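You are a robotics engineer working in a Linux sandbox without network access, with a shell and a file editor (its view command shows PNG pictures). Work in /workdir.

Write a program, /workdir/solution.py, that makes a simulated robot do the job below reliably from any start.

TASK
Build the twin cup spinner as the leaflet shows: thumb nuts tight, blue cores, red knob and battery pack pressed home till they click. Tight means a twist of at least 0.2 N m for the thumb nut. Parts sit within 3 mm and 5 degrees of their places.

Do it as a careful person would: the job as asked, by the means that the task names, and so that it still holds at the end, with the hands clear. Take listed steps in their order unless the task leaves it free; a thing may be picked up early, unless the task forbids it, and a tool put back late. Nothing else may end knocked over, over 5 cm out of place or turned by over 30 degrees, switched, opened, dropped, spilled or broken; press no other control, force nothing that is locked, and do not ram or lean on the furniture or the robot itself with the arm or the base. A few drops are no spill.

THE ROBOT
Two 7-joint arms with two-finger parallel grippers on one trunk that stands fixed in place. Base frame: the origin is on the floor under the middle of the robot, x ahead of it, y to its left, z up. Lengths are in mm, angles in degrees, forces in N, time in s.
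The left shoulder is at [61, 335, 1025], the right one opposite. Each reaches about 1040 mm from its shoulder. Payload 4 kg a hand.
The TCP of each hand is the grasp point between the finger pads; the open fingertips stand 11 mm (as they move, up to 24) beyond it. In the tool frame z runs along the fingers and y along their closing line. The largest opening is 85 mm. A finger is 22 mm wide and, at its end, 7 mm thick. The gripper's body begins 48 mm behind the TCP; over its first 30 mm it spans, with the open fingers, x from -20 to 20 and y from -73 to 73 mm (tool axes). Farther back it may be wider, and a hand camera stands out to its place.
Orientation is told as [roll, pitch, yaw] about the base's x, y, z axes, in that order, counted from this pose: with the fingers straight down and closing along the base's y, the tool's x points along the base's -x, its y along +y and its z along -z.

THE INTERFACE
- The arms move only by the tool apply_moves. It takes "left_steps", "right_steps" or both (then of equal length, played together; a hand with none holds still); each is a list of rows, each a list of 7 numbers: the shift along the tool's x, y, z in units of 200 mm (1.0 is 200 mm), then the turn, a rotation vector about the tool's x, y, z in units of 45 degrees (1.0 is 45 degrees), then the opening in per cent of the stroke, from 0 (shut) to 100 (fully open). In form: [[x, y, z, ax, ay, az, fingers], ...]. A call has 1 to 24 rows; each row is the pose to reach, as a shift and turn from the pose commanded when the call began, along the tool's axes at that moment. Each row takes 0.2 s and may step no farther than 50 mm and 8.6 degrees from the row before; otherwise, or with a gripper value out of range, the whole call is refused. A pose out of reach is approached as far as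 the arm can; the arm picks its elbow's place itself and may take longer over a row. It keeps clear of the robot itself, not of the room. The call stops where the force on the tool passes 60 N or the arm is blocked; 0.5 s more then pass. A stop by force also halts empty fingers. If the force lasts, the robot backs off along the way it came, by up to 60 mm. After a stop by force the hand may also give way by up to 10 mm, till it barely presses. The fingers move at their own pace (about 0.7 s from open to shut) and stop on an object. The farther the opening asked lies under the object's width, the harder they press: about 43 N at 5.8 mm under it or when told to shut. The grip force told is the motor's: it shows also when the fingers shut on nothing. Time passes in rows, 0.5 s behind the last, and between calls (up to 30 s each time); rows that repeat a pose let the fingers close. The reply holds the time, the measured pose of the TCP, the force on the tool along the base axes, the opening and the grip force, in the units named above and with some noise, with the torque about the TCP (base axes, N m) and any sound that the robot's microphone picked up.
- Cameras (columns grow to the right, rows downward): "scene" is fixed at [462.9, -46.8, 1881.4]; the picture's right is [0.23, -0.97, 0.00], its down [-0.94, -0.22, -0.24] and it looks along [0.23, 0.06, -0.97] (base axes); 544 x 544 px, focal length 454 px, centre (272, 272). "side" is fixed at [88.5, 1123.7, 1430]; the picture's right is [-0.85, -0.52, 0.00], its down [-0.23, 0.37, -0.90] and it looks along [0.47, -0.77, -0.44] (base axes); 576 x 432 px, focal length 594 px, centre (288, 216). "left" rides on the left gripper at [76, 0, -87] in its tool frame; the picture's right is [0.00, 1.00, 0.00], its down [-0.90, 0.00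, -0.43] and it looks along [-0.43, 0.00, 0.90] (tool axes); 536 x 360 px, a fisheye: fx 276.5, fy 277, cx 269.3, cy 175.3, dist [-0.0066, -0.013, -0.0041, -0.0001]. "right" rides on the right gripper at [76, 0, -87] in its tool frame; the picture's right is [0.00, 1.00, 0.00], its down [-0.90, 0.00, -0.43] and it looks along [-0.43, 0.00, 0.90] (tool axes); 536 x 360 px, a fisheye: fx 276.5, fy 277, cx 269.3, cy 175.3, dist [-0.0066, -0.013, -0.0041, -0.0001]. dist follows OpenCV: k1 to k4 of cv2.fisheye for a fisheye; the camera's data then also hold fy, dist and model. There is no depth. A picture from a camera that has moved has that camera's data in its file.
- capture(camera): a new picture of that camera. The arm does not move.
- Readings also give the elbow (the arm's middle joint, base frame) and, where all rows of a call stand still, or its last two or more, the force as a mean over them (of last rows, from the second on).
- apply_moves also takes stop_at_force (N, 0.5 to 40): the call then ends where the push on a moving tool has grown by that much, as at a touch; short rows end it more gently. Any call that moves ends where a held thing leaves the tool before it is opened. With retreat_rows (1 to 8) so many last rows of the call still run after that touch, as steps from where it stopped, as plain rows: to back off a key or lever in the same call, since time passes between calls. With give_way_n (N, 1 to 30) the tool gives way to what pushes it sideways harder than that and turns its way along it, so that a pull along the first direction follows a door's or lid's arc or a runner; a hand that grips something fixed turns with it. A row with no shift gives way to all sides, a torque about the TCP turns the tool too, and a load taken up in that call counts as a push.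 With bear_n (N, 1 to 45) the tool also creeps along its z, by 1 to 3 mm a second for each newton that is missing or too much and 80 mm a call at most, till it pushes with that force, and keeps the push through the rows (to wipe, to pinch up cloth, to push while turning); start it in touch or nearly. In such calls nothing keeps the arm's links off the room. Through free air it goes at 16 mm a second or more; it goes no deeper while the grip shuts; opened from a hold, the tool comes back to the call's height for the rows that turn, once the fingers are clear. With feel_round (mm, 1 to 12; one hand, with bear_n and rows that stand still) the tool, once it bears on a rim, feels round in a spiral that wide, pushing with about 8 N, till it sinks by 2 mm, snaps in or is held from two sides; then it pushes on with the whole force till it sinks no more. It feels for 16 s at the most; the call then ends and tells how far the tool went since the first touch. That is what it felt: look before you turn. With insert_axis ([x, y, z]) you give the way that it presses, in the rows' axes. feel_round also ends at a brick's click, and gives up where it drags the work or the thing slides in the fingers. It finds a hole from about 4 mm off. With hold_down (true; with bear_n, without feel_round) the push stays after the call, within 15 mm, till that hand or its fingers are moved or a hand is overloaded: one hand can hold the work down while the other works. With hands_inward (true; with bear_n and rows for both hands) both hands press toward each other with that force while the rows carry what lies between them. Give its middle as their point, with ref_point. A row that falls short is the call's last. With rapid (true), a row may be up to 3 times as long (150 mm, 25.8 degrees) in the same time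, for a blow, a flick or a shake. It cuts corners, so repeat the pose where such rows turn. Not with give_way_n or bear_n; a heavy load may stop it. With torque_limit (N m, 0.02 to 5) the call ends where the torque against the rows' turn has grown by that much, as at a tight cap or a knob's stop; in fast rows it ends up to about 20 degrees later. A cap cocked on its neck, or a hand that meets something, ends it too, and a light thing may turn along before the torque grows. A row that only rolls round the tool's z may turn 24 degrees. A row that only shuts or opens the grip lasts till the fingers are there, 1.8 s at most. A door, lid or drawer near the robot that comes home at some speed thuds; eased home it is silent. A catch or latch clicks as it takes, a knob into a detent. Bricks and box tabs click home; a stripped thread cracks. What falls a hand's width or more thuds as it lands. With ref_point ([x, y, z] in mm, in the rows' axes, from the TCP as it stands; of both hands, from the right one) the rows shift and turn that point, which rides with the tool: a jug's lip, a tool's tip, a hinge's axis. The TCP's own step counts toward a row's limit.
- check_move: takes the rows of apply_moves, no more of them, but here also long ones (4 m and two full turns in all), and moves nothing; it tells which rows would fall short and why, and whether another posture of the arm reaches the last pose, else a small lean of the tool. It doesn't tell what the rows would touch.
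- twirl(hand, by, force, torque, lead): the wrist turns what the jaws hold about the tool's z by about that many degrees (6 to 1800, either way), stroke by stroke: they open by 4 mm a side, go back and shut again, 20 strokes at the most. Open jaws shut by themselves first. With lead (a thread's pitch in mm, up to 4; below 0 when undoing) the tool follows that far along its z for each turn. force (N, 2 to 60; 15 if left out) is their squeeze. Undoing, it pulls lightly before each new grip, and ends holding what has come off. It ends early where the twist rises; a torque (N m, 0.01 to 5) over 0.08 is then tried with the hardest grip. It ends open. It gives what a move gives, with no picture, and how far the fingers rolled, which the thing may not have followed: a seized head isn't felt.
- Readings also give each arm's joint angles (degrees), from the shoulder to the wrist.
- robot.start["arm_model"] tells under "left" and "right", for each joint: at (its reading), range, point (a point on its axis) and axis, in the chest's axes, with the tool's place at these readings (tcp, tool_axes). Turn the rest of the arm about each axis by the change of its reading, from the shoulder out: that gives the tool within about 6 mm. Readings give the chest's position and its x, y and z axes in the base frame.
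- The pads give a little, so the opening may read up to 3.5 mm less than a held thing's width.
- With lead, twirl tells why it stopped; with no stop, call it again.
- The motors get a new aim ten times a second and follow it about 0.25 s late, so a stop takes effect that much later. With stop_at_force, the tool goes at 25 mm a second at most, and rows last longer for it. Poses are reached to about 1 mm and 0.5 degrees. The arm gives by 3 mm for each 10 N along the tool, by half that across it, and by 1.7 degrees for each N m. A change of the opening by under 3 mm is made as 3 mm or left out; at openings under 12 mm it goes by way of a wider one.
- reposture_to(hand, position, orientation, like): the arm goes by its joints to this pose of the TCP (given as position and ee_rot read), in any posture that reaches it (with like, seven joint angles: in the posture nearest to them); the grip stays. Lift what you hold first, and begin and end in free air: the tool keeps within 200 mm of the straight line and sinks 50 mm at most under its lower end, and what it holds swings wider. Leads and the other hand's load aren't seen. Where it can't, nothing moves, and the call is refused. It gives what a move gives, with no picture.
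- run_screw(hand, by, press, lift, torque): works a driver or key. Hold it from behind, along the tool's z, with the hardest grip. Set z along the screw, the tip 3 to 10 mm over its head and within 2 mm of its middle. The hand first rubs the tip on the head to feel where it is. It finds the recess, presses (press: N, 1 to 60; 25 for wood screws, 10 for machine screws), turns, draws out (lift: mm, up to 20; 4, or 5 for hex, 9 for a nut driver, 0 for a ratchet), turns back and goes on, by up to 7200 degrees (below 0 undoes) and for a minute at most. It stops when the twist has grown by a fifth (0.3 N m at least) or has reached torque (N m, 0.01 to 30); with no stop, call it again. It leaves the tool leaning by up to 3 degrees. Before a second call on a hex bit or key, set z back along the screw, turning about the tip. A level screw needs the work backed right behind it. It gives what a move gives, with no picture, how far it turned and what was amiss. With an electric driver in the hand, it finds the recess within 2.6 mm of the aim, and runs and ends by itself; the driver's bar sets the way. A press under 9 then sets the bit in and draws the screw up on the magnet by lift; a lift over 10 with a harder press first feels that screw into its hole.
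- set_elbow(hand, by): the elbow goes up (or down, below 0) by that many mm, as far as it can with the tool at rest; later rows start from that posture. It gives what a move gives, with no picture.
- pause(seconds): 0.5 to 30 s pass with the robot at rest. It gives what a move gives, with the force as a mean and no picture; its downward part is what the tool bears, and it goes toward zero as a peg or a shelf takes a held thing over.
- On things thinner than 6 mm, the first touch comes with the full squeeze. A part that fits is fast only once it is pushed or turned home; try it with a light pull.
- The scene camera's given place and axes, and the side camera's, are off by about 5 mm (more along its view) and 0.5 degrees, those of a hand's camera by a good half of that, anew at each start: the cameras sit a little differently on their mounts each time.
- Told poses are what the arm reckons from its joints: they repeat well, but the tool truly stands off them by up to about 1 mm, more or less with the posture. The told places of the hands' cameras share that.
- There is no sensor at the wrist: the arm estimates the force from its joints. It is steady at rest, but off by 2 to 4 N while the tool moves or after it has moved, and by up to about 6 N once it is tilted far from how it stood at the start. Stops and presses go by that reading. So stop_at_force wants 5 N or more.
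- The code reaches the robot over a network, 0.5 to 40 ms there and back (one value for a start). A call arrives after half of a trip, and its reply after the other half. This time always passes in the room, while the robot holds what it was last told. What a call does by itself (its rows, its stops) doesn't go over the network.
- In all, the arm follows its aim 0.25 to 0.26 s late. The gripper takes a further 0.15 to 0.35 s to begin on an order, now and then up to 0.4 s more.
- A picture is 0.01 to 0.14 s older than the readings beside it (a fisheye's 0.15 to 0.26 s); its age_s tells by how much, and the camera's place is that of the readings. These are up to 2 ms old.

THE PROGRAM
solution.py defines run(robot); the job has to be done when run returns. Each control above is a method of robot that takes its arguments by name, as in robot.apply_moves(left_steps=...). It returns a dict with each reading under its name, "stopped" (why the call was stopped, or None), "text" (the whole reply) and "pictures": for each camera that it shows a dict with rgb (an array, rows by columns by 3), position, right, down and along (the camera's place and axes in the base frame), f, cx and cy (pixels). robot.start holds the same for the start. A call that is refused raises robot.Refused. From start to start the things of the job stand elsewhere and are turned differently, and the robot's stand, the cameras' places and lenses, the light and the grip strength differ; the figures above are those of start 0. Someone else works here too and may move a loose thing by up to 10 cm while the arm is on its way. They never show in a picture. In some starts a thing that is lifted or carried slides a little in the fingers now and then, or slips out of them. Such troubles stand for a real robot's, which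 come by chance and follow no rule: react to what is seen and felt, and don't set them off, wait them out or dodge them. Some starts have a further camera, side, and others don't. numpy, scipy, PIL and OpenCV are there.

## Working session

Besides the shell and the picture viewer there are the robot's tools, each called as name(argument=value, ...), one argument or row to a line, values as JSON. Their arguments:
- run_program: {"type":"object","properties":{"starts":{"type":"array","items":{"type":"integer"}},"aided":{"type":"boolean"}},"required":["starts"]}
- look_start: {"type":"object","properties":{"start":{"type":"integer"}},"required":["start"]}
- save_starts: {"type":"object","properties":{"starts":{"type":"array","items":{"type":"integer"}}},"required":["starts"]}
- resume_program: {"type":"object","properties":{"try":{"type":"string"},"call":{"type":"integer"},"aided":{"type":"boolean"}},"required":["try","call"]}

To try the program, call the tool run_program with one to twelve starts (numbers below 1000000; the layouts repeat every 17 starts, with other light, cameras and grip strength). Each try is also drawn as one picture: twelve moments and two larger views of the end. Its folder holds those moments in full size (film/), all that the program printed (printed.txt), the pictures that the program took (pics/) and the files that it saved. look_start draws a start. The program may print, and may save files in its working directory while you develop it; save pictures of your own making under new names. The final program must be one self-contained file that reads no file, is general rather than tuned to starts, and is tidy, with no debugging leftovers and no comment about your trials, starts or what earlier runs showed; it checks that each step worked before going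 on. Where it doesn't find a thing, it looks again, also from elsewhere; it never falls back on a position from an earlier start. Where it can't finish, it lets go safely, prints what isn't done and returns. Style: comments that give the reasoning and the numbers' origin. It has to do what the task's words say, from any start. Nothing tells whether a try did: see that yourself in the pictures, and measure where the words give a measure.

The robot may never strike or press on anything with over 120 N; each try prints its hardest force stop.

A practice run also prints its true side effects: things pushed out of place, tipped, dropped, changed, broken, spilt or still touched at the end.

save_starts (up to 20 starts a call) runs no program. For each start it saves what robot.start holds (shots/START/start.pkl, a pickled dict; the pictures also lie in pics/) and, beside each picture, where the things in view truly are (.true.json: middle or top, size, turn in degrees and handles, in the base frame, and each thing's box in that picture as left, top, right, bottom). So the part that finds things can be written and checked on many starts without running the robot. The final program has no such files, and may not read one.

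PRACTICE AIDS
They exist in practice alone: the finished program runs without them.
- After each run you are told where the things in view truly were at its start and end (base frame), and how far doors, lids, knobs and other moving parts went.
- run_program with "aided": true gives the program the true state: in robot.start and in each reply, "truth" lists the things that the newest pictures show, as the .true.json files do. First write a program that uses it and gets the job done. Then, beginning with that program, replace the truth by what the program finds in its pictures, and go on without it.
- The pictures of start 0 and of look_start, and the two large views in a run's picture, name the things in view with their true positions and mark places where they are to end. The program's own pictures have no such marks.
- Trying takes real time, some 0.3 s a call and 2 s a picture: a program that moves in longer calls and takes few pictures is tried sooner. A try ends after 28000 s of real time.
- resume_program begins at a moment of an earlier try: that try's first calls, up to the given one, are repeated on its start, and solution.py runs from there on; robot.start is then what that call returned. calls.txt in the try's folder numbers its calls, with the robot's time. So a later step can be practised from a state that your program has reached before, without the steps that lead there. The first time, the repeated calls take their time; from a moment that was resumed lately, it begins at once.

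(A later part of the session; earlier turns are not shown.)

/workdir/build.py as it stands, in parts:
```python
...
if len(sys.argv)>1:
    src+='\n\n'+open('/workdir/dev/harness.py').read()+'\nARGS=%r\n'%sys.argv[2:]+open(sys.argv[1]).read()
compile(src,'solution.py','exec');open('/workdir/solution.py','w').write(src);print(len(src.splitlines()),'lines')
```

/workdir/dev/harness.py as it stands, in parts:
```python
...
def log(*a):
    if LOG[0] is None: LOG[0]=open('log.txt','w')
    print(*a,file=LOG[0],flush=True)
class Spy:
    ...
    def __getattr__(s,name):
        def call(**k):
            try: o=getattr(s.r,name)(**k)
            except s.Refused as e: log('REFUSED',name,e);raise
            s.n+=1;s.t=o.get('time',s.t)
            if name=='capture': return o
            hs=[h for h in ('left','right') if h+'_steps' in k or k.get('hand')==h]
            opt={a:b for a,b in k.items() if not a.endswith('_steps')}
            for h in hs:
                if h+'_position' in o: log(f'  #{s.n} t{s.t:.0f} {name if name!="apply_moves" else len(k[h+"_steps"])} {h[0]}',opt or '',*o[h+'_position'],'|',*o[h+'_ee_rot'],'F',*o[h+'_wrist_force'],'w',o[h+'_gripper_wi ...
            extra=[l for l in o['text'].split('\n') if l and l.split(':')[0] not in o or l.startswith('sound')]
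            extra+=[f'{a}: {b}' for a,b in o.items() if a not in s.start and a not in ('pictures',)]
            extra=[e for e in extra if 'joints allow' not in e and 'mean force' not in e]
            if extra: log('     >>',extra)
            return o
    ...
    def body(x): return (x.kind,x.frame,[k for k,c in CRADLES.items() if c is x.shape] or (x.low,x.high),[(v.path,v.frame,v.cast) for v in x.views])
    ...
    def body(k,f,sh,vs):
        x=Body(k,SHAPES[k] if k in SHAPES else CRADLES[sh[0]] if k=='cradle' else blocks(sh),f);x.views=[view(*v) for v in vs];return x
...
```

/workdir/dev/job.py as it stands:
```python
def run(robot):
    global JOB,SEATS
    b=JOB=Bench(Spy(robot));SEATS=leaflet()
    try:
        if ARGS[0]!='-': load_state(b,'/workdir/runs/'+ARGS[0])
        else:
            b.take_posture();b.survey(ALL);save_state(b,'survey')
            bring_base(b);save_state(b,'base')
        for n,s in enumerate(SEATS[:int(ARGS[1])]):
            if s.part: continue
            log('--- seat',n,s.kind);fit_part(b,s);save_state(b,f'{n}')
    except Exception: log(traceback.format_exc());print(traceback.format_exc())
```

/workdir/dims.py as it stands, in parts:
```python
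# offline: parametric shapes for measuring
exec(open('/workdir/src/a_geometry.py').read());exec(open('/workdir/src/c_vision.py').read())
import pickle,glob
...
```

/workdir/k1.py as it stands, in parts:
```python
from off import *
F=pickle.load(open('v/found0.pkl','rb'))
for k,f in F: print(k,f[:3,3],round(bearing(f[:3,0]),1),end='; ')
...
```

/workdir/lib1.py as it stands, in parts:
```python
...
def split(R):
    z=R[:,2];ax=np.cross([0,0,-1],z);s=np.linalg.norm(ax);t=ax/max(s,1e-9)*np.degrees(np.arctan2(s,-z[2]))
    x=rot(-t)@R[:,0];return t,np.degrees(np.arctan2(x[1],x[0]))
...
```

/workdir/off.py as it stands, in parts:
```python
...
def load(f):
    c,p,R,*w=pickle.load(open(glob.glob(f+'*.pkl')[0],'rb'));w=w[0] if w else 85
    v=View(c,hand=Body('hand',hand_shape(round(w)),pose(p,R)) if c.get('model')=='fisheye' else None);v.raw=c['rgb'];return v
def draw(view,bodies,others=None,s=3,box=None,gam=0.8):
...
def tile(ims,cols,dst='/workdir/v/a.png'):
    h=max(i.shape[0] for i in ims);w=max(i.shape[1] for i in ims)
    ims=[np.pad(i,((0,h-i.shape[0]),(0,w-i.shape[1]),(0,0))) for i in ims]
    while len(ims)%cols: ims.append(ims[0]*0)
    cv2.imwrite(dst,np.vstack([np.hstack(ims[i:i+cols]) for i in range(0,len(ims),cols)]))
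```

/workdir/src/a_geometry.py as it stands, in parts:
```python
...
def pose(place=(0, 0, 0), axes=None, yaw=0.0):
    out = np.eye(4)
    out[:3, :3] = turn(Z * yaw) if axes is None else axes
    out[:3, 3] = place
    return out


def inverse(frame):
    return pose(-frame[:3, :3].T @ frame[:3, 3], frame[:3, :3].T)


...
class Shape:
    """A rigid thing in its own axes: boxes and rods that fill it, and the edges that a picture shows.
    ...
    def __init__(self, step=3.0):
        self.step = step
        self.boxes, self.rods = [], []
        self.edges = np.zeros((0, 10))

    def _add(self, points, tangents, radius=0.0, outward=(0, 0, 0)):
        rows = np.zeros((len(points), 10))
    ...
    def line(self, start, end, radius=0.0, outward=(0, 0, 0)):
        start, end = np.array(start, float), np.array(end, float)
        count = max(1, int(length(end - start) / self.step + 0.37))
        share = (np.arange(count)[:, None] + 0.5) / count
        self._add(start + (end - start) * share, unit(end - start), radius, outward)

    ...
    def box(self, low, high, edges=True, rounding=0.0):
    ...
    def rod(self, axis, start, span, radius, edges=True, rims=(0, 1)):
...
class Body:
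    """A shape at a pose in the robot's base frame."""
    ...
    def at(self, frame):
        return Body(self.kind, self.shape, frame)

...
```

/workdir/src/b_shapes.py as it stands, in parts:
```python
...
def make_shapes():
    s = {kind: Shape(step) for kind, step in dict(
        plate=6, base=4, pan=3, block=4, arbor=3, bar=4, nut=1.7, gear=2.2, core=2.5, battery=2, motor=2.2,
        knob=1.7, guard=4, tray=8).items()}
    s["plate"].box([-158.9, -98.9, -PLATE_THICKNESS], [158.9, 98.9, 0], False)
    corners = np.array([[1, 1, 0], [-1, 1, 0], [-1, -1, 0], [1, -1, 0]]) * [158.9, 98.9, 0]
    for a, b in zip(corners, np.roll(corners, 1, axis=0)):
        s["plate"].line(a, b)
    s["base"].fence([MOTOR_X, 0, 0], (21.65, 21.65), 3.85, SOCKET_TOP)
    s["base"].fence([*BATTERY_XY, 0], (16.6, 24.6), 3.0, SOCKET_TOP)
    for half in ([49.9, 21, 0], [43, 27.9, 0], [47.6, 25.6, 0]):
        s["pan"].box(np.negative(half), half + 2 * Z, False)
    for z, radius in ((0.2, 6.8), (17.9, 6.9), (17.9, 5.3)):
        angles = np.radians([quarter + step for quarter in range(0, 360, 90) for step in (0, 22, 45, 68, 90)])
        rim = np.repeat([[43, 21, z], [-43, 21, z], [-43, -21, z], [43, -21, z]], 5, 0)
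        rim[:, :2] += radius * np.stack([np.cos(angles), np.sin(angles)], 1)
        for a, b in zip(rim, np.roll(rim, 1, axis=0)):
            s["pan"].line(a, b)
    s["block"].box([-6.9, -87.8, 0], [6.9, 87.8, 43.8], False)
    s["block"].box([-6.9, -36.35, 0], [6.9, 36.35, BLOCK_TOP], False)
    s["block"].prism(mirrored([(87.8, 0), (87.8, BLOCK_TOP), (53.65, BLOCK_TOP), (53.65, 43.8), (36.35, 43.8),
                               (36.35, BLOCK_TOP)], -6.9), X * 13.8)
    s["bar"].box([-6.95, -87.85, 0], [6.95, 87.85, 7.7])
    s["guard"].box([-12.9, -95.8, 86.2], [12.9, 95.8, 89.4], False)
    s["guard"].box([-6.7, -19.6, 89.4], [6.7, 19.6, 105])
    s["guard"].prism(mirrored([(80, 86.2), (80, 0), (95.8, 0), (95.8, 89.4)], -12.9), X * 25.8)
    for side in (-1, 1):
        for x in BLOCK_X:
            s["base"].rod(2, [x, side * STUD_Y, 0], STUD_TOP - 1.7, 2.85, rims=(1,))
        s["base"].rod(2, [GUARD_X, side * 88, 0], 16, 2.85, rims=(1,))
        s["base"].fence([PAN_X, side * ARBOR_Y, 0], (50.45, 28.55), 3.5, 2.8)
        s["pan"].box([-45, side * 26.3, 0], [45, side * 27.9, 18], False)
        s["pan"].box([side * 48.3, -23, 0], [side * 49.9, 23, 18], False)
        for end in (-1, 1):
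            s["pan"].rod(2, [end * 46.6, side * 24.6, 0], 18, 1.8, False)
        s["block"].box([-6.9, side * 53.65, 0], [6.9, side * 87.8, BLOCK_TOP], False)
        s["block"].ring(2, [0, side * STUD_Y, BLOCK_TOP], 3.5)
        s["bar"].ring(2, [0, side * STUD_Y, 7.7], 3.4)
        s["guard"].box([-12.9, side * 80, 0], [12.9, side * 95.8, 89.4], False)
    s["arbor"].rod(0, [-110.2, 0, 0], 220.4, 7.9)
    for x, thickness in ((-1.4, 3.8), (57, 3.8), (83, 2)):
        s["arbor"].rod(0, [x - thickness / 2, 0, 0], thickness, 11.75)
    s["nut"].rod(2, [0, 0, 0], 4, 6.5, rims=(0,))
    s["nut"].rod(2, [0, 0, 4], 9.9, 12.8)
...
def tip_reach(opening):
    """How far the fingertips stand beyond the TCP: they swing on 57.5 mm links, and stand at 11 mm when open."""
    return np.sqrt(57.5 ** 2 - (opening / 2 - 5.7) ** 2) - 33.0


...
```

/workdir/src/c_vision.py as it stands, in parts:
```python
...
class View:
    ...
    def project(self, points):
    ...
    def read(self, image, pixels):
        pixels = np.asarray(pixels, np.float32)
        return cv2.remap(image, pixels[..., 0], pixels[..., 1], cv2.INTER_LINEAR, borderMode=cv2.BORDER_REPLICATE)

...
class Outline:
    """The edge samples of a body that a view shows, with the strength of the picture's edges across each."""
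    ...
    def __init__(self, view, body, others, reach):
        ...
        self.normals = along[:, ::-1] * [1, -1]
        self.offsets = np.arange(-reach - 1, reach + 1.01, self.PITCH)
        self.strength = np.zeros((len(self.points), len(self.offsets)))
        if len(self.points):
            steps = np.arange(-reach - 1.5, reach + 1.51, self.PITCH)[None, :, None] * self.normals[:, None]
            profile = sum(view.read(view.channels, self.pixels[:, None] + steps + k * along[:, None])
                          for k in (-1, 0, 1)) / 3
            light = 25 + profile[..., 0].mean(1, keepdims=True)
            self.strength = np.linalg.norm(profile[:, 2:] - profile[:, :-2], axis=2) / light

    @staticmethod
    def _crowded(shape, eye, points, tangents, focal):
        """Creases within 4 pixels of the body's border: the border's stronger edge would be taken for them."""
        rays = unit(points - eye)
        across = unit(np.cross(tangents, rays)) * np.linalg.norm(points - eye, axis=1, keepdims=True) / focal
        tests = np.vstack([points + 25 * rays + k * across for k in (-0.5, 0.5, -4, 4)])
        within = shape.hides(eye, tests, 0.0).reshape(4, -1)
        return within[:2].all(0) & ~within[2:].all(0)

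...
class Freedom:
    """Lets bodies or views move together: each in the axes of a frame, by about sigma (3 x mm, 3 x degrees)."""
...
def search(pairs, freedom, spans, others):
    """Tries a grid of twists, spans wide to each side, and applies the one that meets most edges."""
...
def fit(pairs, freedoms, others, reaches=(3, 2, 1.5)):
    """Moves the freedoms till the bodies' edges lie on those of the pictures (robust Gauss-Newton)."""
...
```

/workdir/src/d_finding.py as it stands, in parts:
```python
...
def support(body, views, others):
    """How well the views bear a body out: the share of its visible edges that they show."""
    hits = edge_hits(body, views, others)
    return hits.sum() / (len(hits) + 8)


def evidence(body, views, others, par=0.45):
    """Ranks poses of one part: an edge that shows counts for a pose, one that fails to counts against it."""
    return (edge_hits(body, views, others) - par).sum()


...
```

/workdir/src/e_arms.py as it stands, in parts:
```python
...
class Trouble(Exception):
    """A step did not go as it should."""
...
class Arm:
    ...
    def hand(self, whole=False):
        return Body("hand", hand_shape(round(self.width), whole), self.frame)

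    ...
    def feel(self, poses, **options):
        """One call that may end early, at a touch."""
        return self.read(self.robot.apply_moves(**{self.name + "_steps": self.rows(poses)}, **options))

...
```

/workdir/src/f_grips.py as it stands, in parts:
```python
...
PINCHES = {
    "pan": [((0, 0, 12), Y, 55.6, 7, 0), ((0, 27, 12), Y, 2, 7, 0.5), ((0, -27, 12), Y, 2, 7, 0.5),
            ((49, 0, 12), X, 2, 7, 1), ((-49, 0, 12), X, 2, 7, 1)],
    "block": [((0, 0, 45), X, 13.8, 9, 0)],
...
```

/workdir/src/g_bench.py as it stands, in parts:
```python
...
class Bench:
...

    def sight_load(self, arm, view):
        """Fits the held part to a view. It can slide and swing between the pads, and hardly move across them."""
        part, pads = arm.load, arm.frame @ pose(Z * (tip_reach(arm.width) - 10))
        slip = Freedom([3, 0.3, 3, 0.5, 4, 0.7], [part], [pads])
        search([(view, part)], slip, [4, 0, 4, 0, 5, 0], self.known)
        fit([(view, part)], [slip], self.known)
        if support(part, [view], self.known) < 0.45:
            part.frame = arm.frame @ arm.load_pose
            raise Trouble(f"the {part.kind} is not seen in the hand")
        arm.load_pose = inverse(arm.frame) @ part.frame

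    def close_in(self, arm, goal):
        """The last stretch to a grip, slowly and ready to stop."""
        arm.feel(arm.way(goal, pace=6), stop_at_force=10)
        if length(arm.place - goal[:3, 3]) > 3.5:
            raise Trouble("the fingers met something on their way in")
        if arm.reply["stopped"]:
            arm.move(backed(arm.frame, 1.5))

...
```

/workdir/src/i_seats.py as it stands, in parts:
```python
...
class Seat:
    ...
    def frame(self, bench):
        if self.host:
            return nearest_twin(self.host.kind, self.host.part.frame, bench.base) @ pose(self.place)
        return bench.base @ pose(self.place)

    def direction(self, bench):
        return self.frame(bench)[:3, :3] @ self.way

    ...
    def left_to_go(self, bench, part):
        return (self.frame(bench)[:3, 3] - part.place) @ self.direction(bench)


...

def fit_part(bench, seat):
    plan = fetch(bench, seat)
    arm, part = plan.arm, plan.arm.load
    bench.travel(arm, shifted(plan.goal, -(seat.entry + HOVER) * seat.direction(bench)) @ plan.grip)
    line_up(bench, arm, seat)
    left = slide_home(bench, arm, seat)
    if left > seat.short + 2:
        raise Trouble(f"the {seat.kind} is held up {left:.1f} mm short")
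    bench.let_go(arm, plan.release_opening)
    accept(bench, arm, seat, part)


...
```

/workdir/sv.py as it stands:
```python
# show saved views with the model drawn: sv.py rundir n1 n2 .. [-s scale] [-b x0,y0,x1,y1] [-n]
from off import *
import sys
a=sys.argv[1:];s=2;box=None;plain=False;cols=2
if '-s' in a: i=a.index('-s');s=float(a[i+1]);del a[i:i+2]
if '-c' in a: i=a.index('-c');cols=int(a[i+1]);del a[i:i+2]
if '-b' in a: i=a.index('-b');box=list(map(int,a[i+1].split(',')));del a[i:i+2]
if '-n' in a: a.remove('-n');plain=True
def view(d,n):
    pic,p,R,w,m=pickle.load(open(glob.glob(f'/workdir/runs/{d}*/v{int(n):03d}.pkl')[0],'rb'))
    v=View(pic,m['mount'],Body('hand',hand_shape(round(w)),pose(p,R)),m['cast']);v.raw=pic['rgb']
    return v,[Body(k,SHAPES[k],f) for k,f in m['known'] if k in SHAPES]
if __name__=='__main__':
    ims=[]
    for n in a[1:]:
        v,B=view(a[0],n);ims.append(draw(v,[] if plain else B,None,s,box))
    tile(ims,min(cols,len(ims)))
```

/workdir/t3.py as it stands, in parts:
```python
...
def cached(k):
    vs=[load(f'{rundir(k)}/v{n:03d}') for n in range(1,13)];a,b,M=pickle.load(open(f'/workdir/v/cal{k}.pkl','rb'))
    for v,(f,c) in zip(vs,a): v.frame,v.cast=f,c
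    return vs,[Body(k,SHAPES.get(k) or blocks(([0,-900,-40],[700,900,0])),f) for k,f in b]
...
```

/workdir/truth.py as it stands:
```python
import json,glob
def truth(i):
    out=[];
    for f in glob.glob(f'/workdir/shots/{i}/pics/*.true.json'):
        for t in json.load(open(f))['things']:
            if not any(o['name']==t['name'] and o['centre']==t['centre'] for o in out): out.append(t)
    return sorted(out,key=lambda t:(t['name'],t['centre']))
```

View /workdir/v/a.png

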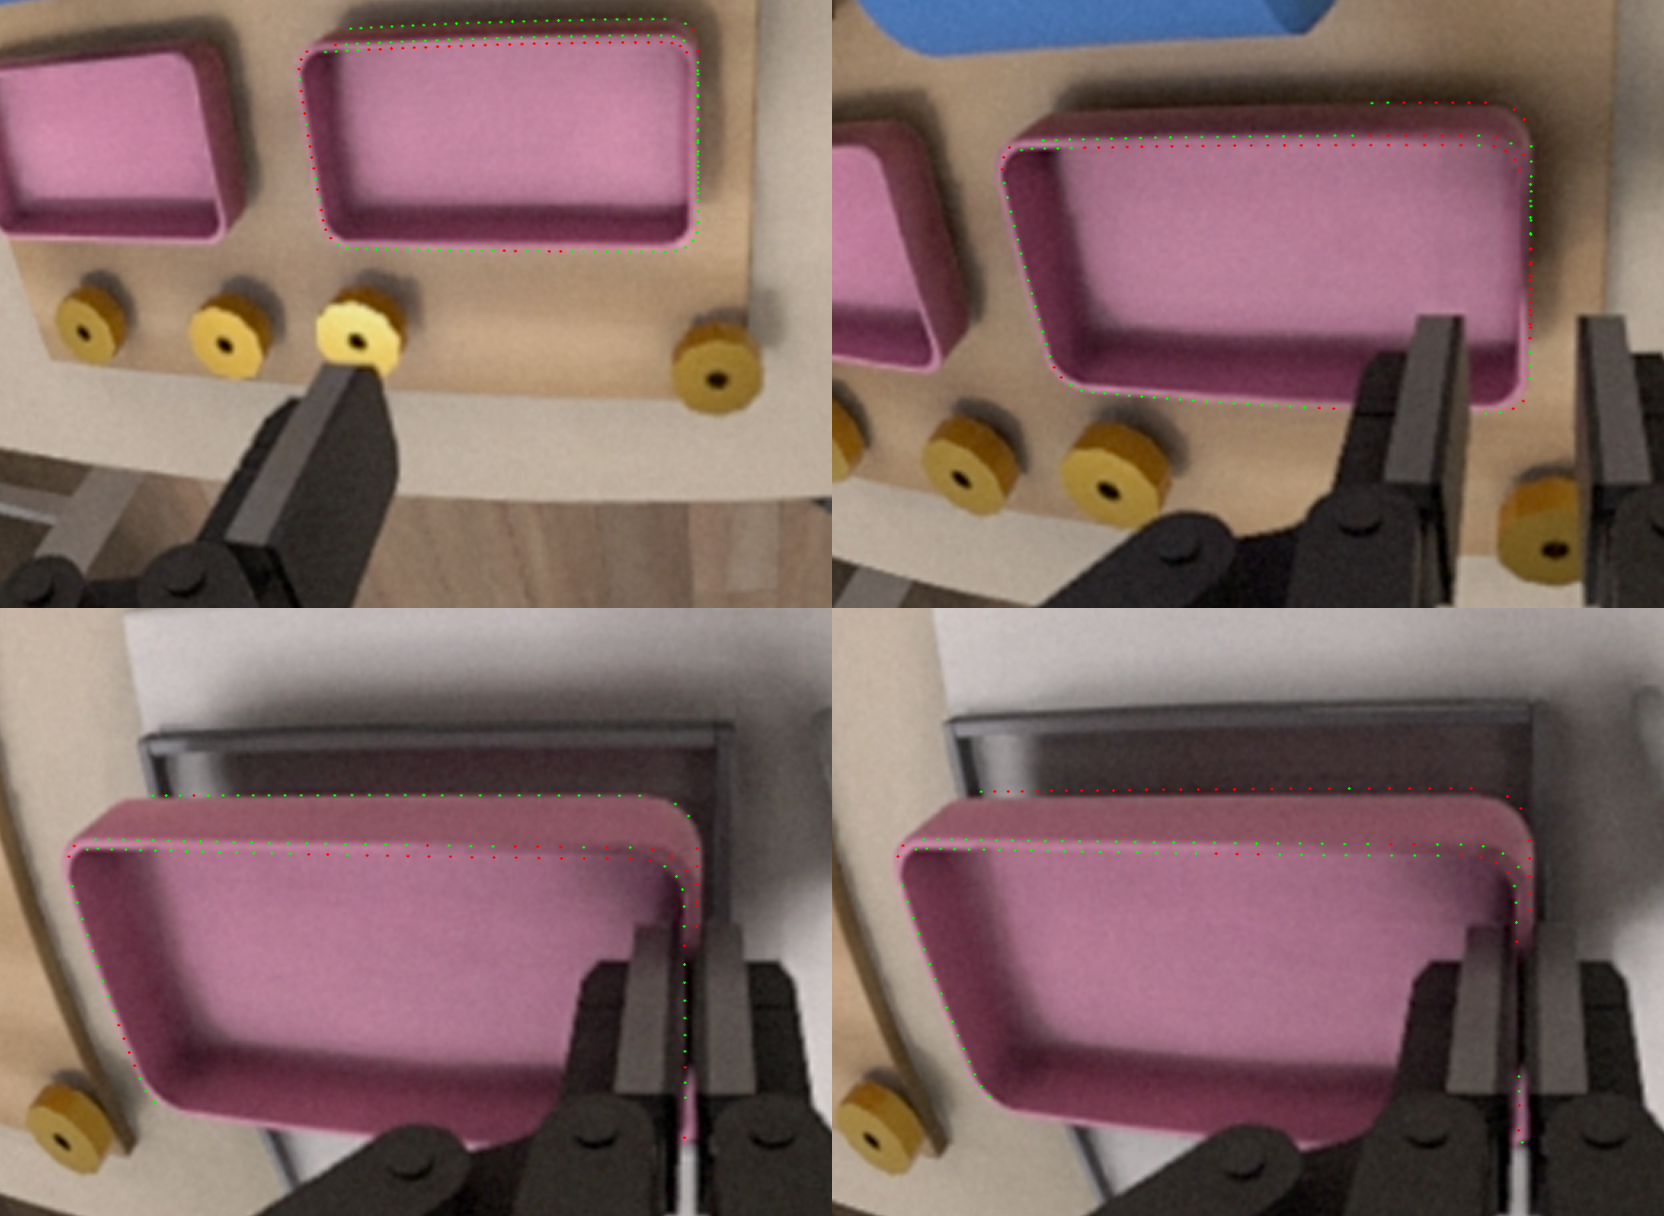

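```bash
cd /workdir && cat > dimfit.py <<'E'
from sv import *
def dimfit(maker,d,keys,groups,rounds=4,span=1.5):
    """groups: list of (sigma, [(view, others, frame)]); frames in a group move together (own axes)"""
    G=[]
    for sig,L in groups:
        bs=[Body('x',maker(d),f) for v,o,f in L];G.append((Freedom(sig,bs,[b.frame for b in bs]),[(v,o,b) for (v,o,f),b in zip(L,bs)]))
    def score(sh):
        t=[]
        for fr,L in G:
            for v,o,b in L:
                x=Outline(v,Body('x',sh,b.frame),o,1);s=x.strength[:,x.strength.shape[1]//2];t.append(s/(s+.15))
        return np.concatenate(t).mean()
    for r in range(rounds):
        sh=maker(d)
        for fr,L in G:
            for v,o,b in L: b.shape=sh
            fit([(v,b) for v,o,b in L],[fr],[],(2,1.5,1.5))
        for k in keys:
            xs=d[k]+np.linspace(-span,span,13)/(1+r*.7);d[k]=round(float(xs[np.argmax([score(maker({**d,k:x})) for x in xs])]),2)
        print(d,'%.3f'%score(maker(d)),*[fr.total for fr,L in G],flush=True)
    sh=maker(d)
    return [(v,o,Body('x',sh,b.frame)) for fr,L in G for v,o,b in L]
def show(out,cols=2,size=700):
    ims=[]
    for v,o,b in out:
        px=v.project(b.corners);lo=np.maximum(px.min(0)-10,0);hi=np.minimum(px.max(0)+10,v.size)
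        ims.append(draw(v,[b],o,min(6,size/max(hi-lo)),(*lo,*hi)))
    tile(ims,cols)
E
cat > q1.py <<'E'
from dimfit import *
def pan(d):
    s=Shape(2);a,b,r=d['a'],d['b'],d['r']
    for half in ([d['a0'], d['b0']-r, 0], [d['a0']-r, d['b0'], 0], [d['a0']-r*.33, d['b0']-r*.33, 0]): s.box(np.negative(half), half + 2 * Z, False)
    for z,A,B,R in ((0,d['a0'],d['b0'],r),(d['h'],a,b,r),(d['h'],a-d['w'],b-d['w'],r-d['w'])):
        angles = np.radians([quarter + step for quarter in range(0, 360, 90) for step in (0, 22, 45, 68, 90)])
        rim = np.repeat([[A-R,B-R, z], [R-A,B-R, z], [R-A,R-B, z], [A-R,R-B, z]], 5, 0).astype(float)
        rim[:, :2] += R * np.stack([np.cos(angles), np.sin(angles)], 1)
        for p,q in zip(rim, np.roll(rim, 1, axis=0)): s.line(p,q)
    for side in (-1,1):
        s.box([-45, side * (b-d['w']), 12], [45, side * b, d['h']], False);s.box([side * (a-d['w']), -23, 12], [side * a, 23, d['h']], False)
        s.box([-45, side * (d['b0']-1), 0], [45, side * d['b0'], 12], False);s.box([side * (d['a0']-1), -23, 0], [side * d['a0'], 23, 12], False)
    return s
V=[view('012',n) for n in (1,2,3,4)];P=lambda B:[b for b in B if b.kind=='pan'][0].frame
P0=inverse(V[2][0].hand.frame)@P(V[2][1])
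from t3 import cached
vs,kn=cached(0);F=[f for k,f in pickle.load(open('v/found0.pkl','rb')) if k=='pan']
g=[([2,2,.3,.05,.05,1],[(v,[],P(V[1][1])) for v,B in V[:2]]),([1,1,.4,.5,.5,.5],[(v,[],v.hand.frame@P0) for v,B in V[2:]])]
g+=[([2,2,.3,.05,.05,1],[(vs[i],[],f) for i in (0,1,4,5)]) for f in F]
out=dimfit(pan,dict(a=49.6,b=27.6,a0=49,b0=27,r=6.9,w=1.4,h=17.8),'b0 b a a0 w r h'.split(),g,5,1)
show(out[:6],3,550)
E
python3 q1.py
```

```text
{'a': 49.27, 'b': 28.1, 'a0': 49.83, 'b0': 26.83, 'r': 7.9, 'w': 0.4, 'h': 17.47} 0.479 [ 0.11 -0.3   0.34  0.01 -0.    0.06] [-0.6   0.69 -0.43  0.39  0.45  0.16] [-0.47 -0.24  0.07  0.    0.    0.04] [-0.53 -0.38 -0.21  0.    0.   -0.07]
{'a': 49.07, 'b': 28.0, 'a0': 49.34, 'b0': 27.12, 'r': 8.1, 'w': 0.2, 'h': 17.47} 0.502 [-0.66 -0.02 -0.04 -0.   -0.   -0.13] [-0.9   0.3   0.03 -0.17  0.06 -0.07] [-1.11  0.02  0.26  0.   -0.    0.09] [-0.78  0.09  0.34 -0.   -0.01  0.05]
{'a': 49.07, 'b': 28.0, 'a0': 49.34, 'b0': 27.12, 'r': 8.1, 'w': 0.2, 'h': 17.4} 0.504 [-0.64  0.05  0.13 -0.   -0.   -0.05] [-1.17  0.55  0.09  0.1  -0.08 -0.06] [-1.14 -0.01  0.34 -0.    0.    0.09] [-0.84  0.07  0.45  0.   -0.01  0.05]
{'a': 49.07, 'b': 28.0, 'a0': 49.34, 'b0': 27.12, 'r': 8.1, 'w': 0.2, 'h': 17.35} 0.504 [-0.62  0.06  0.16 -0.   -0.   -0.05] [-1.15  0.54  0.12  0.06 -0.11 -0.05] [-1.14 -0.02  0.37 -0.    0.    0.08] [-0.83  0.06  0.49  0.   -0.01  0.07]
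{'a': 49.07, 'b': 28.0, 'a0': 49.34, 'b0': 27.12, 'r': 8.14, 'w': 0.2, 'h': 17.35} 0.504 [-0.61  0.06  0.19 -0.   -0.01 -0.05] [-1.14  0.52  0.14  0.04 -0.14 -0.05] [-1.15 -0.02  0.39 -0.    0.    0.07] [-0.83  0.06  0.53  0.   -0.01  0.07]
```

```bash
cd /workdir && sed -i "s/,(d\['h'\],a-d\['w'\],b-d\['w'\],r-d\['w'\])):/):/; s/'b0 b a a0 w r h'/'b0 b a a0 r'/; s/r=6.9,w=1.4,h=17.8/r=8,w=1.4,h=17.9/" q1.py && python3 q1.py
```

```text
{'a': 48.77, 'b': 27.6, 'a0': 49.5, 'b0': 26.83, 'r': 8.17, 'w': 1.4, 'h': 17.9} 0.495 [ 0.03 -0.33  0.38  0.01 -0.   -0.  ] [-1.19  0.56 -0.19  0.4   0.19 -0.01] [-0.66 -0.24  0.03  0.   -0.    0.05] [-0.65 -0.32 -0.1   0.    0.   -0.12]
{'a': 48.87, 'b': 27.6, 'a0': 49.4, 'b0': 26.83, 'r': 8.17, 'w': 1.4, 'h': 17.9} 0.501 [-0.55 -0.26  0.08  0.01  0.    0.  ] [-1.05  0.34 -0.12  0.17  0.09  0.  ] [-0.95 -0.23  0.06  0.    0.   -0.07] [-0.91 -0.22  0.28  0.   -0.    0.  ]
{'a': 48.87, 'b': 27.6, 'a0': 49.4, 'b0': 26.76, 'r': 8.17, 'w': 1.4, 'h': 17.9} 0.501 [-0.66 -0.25  0.1   0.01  0.   -0.06] [-1.15  0.34 -0.12  0.16  0.09 -0.01] [-1.03 -0.24  0.05  0.    0.   -0.04] [-0.88 -0.22  0.23  0.   -0.   -0.01]
{'a': 48.82, 'b': 27.6, 'a0': 49.35, 'b0': 26.76, 'r': 8.17, 'w': 1.4, 'h': 17.9} 0.501 [-0.67 -0.28  0.1   0.01  0.   -0.06] [-1.15  0.26 -0.12  0.08  0.08  0.02] [-1.03 -0.24  0.06  0.    0.   -0.14] [-0.89 -0.22  0.22  0.   -0.   -0.01]
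{'a': 48.82, 'b': 27.6, 'a0': 49.35, 'b0': 26.76, 'r': 8.17, 'w': 1.4, 'h': 17.9} 0.501 [-0.66 -0.29  0.14  0.01  0.   -0.06] [-1.18  0.25 -0.09  0.08  0.07  0.  ] [-1.02 -0.23  0.05  0.    0.   -0.11] [-0.9  -0.21  0.26  0.   -0.    0.01]
```

View /workdir/v/a.png

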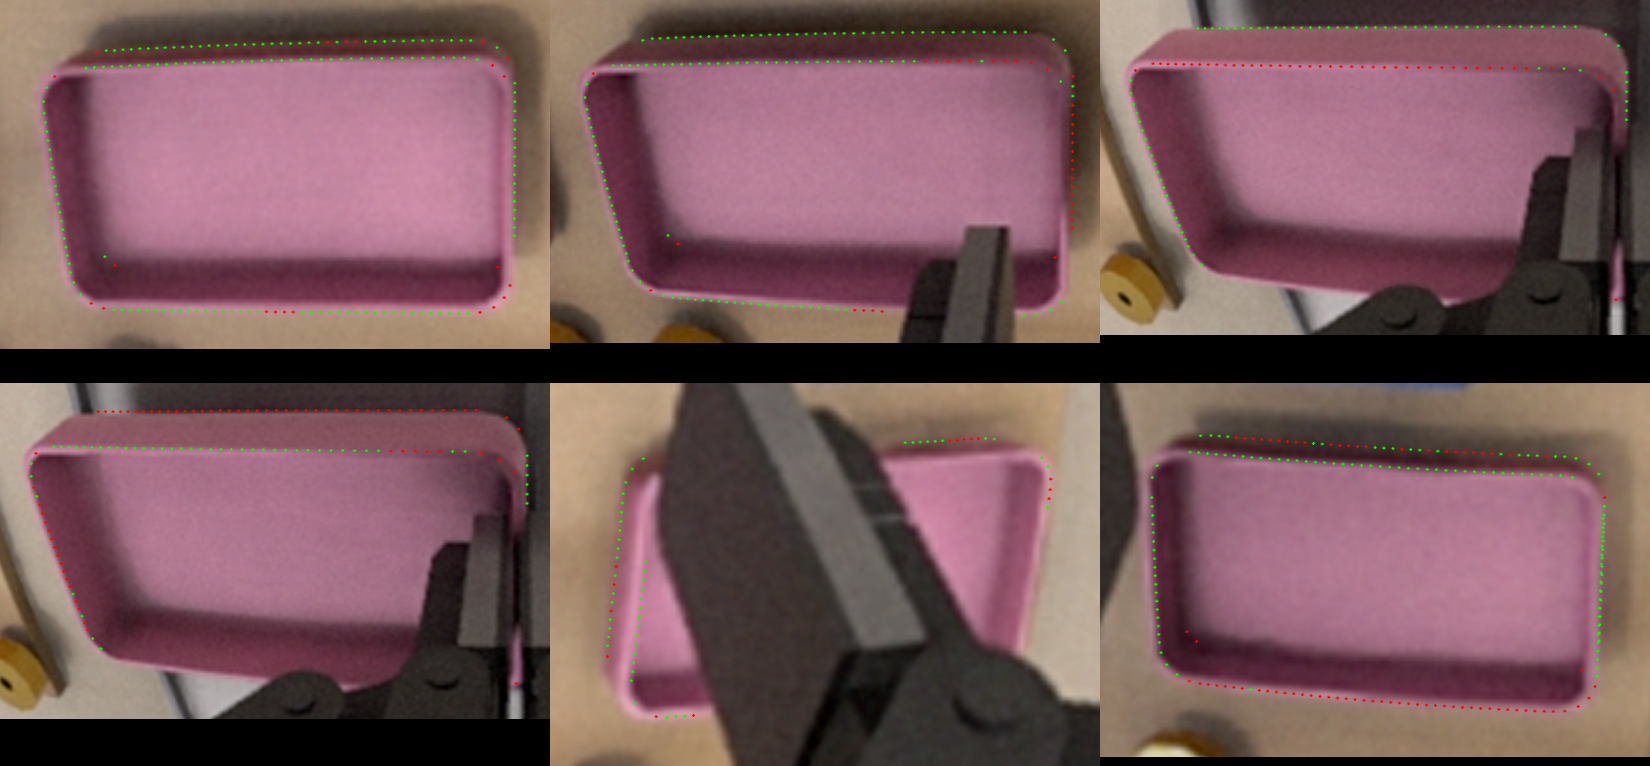

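```bash
cd /workdir && python3 - <<'E'
p='src/a_geometry.py';s=open(p).read()
s=s.replace("""        self.edges = np.zeros((0, 10))
""","""        self.edges = np.zeros((0, 10))
        self.tint = None  # a mix of a picture's channels; if set, only the border of that colour is fitted
""")
open(p,'w').write(s)
p='src/c_vision.py';s=open(p).read()
s=s.replace("""            self.strength = np.linalg.norm(profile[:, 2:] - profile[:, :-2], axis=2) / light
""","""            if body.shape.tint is not None:
                profile = profile @ body.shape.tint[:, None]
            self.strength = np.linalg.norm(profile[:, 2:] - profile[:, :-2], axis=2) / light
""")
s=s.replace("return within[:2].all(0) & ~within[2:].all(0)","return within[:2].all(0) & (~within[2:].all(0) | (shape.tint is not None))")
open(p,'w').write(s)
E
sed -i "s/    s=Shape(2);a,b,r/    s=Shape(2);s.tint=np.array([0,1.5,-1]);a,b,r/" q1.py; python3 q1.py
```

```text
{'a': 49.77, 'b': 27.77, 'a0': 49.83, 'b0': 26.83, 'r': 7.5, 'w': 1.4, 'h': 17.9} 0.505 [ 0.12 -0.1   0.13 -0.   -0.    0.06] [-0.69  0.44  0.15 -0.02 -0.13 -0.06] [-0.46  0.02  0.43  0.   -0.01 -0.25] [-0.03 -0.04  0.41  0.    0.    0.31]
{'a': 49.77, 'b': 27.97, 'a0': 49.83, 'b0': 26.83, 'r': 7.5, 'w': 1.4, 'h': 17.9} 0.506 [ 0.06 -0.23  0.03 -0.   -0.    0.04] [-0.57  0.33  0.06 -0.04 -0.02 -0.07] [-0.34  0.08  0.31  0.   -0.01 -0.24] [0.11 0.02 0.17 0.   0.   0.32]
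{'a': 49.7, 'b': 27.97, 'a0': 49.83, 'b0': 26.76, 'r': 7.71, 'w': 1.4, 'h': 17.9} 0.507 [ 0.07 -0.36 -0.01 -0.   -0.    0.05] [-0.58  0.33  0.04 -0.04 -0.05 -0.03] [-0.32  0.12  0.11  0.   -0.01 -0.21] [ 0.13  0.09  0.03 -0.    0.    0.25]
{'a': 49.7, 'b': 27.97, 'a0': 49.83, 'b0': 26.76, 'r': 7.71, 'w': 1.4, 'h': 17.9} 0.507 [ 0.03 -0.41  0.09 -0.   -0.    0.01] [-0.59  0.25  0.08 -0.03 -0.04 -0.05] [-0.51  0.12  0.09  0.   -0.   -0.21] [ 0.06  0.11  0.06 -0.   -0.    0.25]
{'a': 49.7, 'b': 27.97, 'a0': 49.83, 'b0': 26.76, 'r': 7.75, 'w': 1.4, 'h': 17.9} 0.506 [ 0.05 -0.41  0.08 -0.   -0.    0.01] [-0.59  0.24  0.09 -0.02 -0.05 -0.04] [-0.51  0.12  0.09  0.   -0.   -0.21] [ 0.04  0.11  0.07 -0.   -0.    0.25]
```

```bash
cd /workdir && python3 - <<'E'
p='src/b_shapes.py';s=open(p).read()
a=s.index("    for half in ([49.9, 21, 0]");b=s.index('    s["block"].box([-6.9, -87.8, 0]')
s=s[:a]+"""    # A pan's thin rim shows two edges a millimetre apart, so it is fitted by the border of its magenta.
    s["pan"].tint = np.array([0, 1.5, -1])
    for half in ([48.8, 21, 0], [43, 26.8, 0], [46.7, 24.7, 0]):
        s["pan"].box(np.negative(half), half + 3 * Z, False)
    for z, radius in ((0, 6.6), (17.9, 7.7)):
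        angles = np.radians([quarter + step for quarter in range(0, 360, 90) for step in (0, 30, 60, 90)])
        rim = np.repeat([[42.2, 20.2, z], [-42.2, 20.2, z], [-42.2, -20.2, z], [42.2, -20.2, z]], 4, 0)
        rim[:, :2] += radius * np.stack([np.cos(angles), np.sin(angles)], 1)
        for a, b in zip(rim, np.roll(rim, 1, axis=0)):
            s["pan"].line(a, b)
"""+s[b:]
s=s.replace("""        s["pan"].box([-45, side * 26.3, 0], [45, side * 27.9, 18], False)
        s["pan"].box([side * 48.3, -23, 0], [side * 49.9, 23, 18], False)
        for end in (-1, 1):
            s["pan"].rod(2, [end * 46.6, side * 24.6, 0], 18, 1.8, False)
""","""        s["pan"].box([-44.5, side * 26, 3], [44.5, side * 27.9, 18], False)
        s["pan"].box([side * 48, -22.5, 3], [side * 49.9, 22.5, 18], False)
        for end in (-1, 1):
            s["pan"].rod(2, [end * 45.8, side * 23.8, 3], 15, 2.5, False)
""")
s=s.replace("plate=6, base=4, pan=3,","plate=6, base=4, pan=2,")
open(p,'w').write(s)
p='src/f_grips.py';s=open(p).read()
s=s.replace("""    "pan": [((0, 0, 12), Y, 55.6, 7, 0), ((0, 27, 12), Y, 2, 7, 0.5), ((0, -27, 12), Y, 2, 7, 0.5),
            ((49, 0, 12), X, 2, 7, 1), ((-49, 0, 12), X, 2, 7, 1)],""","""    "pan": [((0, 0, 13), Y, 55.8, 6, 0), ((0, 27, 13), Y, 2.5, 6, 2), ((0, -27, 13), Y, 2.5, 6, 2),
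            ((49, 0, 13), X, 2.5, 6, 3), ((-49, 0, 13), X, 2.5, 6, 3)],""")
open(p,'w').write(s)
p='src/g_bench.py';s=open(p).read()
a=s.index("    def sight_load");b=s.index("    def close_in")
s=s[:a]+'''    def sight_load(self, arm, view):
        """Fits the held part to a view. It can slide and swing between the pads, and hardly move across them."""
        pads, others, options = arm.frame @ pose(Z * (tip_reach(arm.width) - 10)), self.others(arm.load), []
        # Mostly it is where it was taken; a slip has to show clearly before it is believed.
        for give, span, par in ((1, 0, 0.45), (4, 4, 0.55), (10, 12, 0.6)):
            part = arm.load.at(arm.load.frame)
            slip = Freedom([give, 0.3, give, 0.4, 1.3 * give, 0.5], [part], [pads])
            search([(view, part)], slip, [span, 0, span, 0, 1.3 * span, 0], others)
            fit([(view, part)], [slip], others)
            options.append((evidence(part, [view], others, par), support(part, [view], others), part))
        _, proof, part = max(options, key=lambda option: option[0])
        if proof < 0.45:
            raise Trouble(f"the {part.kind} is not seen in the hand")
        arm.load.frame, arm.load_pose = part.frame, inverse(arm.frame) @ part.frame

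'''+s[b:]
open(p,'w').write(s)
p='src/i_seats.py';s=open(p).read()
s=s.replace("""    if left > seat.short + 2:
""","""    if left > seat.entry - 1.5:
        feel_for_seat(bench, arm, seat)
        left = seat.left_to_go(bench, arm.load)
    log('left to go', left)
    if left > seat.short + 2:
""")
s=s.replace("def fit_part(bench, seat):",'''def feel_for_seat(bench, arm, seat, force=10):
    """Rubs the load round on the rim that holds it up, till it drops in."""
    axis = arm.frame[:3, :3].T @ seat.direction(bench)
    arm.feel([arm.frame], bear_n=force, feel_round=3, insert_axis=axis.tolist())


def fit_part(bench, seat):''')
open(p,'w').write(s)
p='dev/harness.py';s=open(p).read()
s=s.replace("and 'mean force' not in e","and 'mean force' not in e and e!=o.get('stopped')").replace("o['stopped'] or '')","(o['stopped'] or '').replace(\"the commanded pose now lies on the row's line, as far along as the tool got\",'').replace('the force on the tool changed by as much as was asked','FORCE'))")
open(p,'w').write(s)
E
python3 build.py dev/job.py 011_start0/state_base.pkl 8
```

```text
1837 lines
```

resume_program(
  try="011_start0",
  call=45,
)

```text
start 0: the program ran to its end; ended at 167 s after 52 calls; force stops 0; side effects: tt block0 is still touched; picture: runs/013_start0/film.png
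truly, at the start (base frame, mm): spinner base middle [718.0, 40.0, 790.0], turned -89.0 degrees; pink drip pan middle [645.0, 444.0, 757.0], turned -92.0 degrees; bearing block middle [752.0, -177.0, 778.0], turned -90.0 degrees; clamp bar middle [752.0, -277.0, 762.0], turned -90.0 degrees; white arbor middle [798.0, 374.0, 771.0], turned -111.0 degrees; yellow gear middle [617.0, -184.0, 796.0], turned 92.0 degrees; pink drip pan middle [641.0, 314.0, 757.0], turned -92.0 degrees; bearing block middle [752.0, -227.0, 778.0], turned -90.0 degrees; clamp bar middle [752.0, -324.0, 762.0], turned -90.0 degrees; white arbor middle [853.0, 372.0, 771.0], turned -111.0 degrees; yellow gear middle [617.0, -249.0, 796.0], turned 92.0 degrees; spinner motor middle [617.0, -361.0, 791.0], turned -90.0 degrees; gear guard middle [754.0, -382.0, 801.0], turned -90.0 degrees; blue cup core middle [725.0, 437.0, 792.0], turned 114.0 degrees; blue cup core middle [721.0, 317.0, 792.0], turned 112.0 degrees; thumb nut middle [581.0, 471.0, 755.0], turned -92.0 degrees
truly, at the end (base frame, mm): spinner base middle [601.0, 29.0, 790.0], turned -91.0 degrees; pink drip pan middle [558.0, 134.0, 765.0], turned -91.0 degrees; bearing block middle [602.0, 64.0, 878.0], turned -91.0 degrees; clamp bar middle [752.0, -277.0, 762.0], turned -90.0 degrees; white arbor middle [798.0, 374.0, 771.0], turned -116.0 degrees; yellow gear middle [617.0, -184.0, 796.0], turned 92.0 degrees; pink drip pan middle [648.0, 132.0, 765.0], turned -91.0 degrees; bearing block middle [752.0, -227.0, 778.0], turned -90.0 degrees; clamp bar middle [752.0, -324.0, 762.0], turned -90.0 degrees; white arbor middle [853.0, 372.0, 771.0], turned -116.0 degrees; yellow gear middle [617.0, -249.0, 796.0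], turned 44.0 degrees; spinner motor middle [617.0, -361.0, 791.0], turned -90.0 degrees; gear guard middle [754.0, -382.0, 801.0], turned -90.0 degrees; blue cup core middle [725.0, 437.0, 792.0], turned 179.0 degrees; blue cup core middle [721.0, 317.0, 792.0], turned -179.0 degrees; thumb nut middle [581.0, 471.0, 755.0], turned -92.0 degrees
Traceback (most recent call last):
  File "solution.py", line 1836, in run
    log('--- seat',n,s.kind);fit_part(b,s);save_state(b,f'{n}')
                             ~~~~~~~~^^^^^
  File "solution.py", line 1717, in fit_part
    line_up(bench, arm, seat)
    ~~~~~~~^^^^^^^^^^^^^^^^^^
  File "solution.py", line 1689, in line_up
    bench.sight_work(view, seat.play(bench))
    ~~~~~~~~~~~~~~~~^^^^^^^^^^^^^^^^^^^^^^^^
  File "solution.py", line 1803, in g
    try: r=f(*a,**k)
           ~^^^^^^^^
  File "solution.py", line 1419, in sight_work
    raise Trouble("the base is not where it was seen")
<run_path>.Trouble: the base is not where it was seen
```

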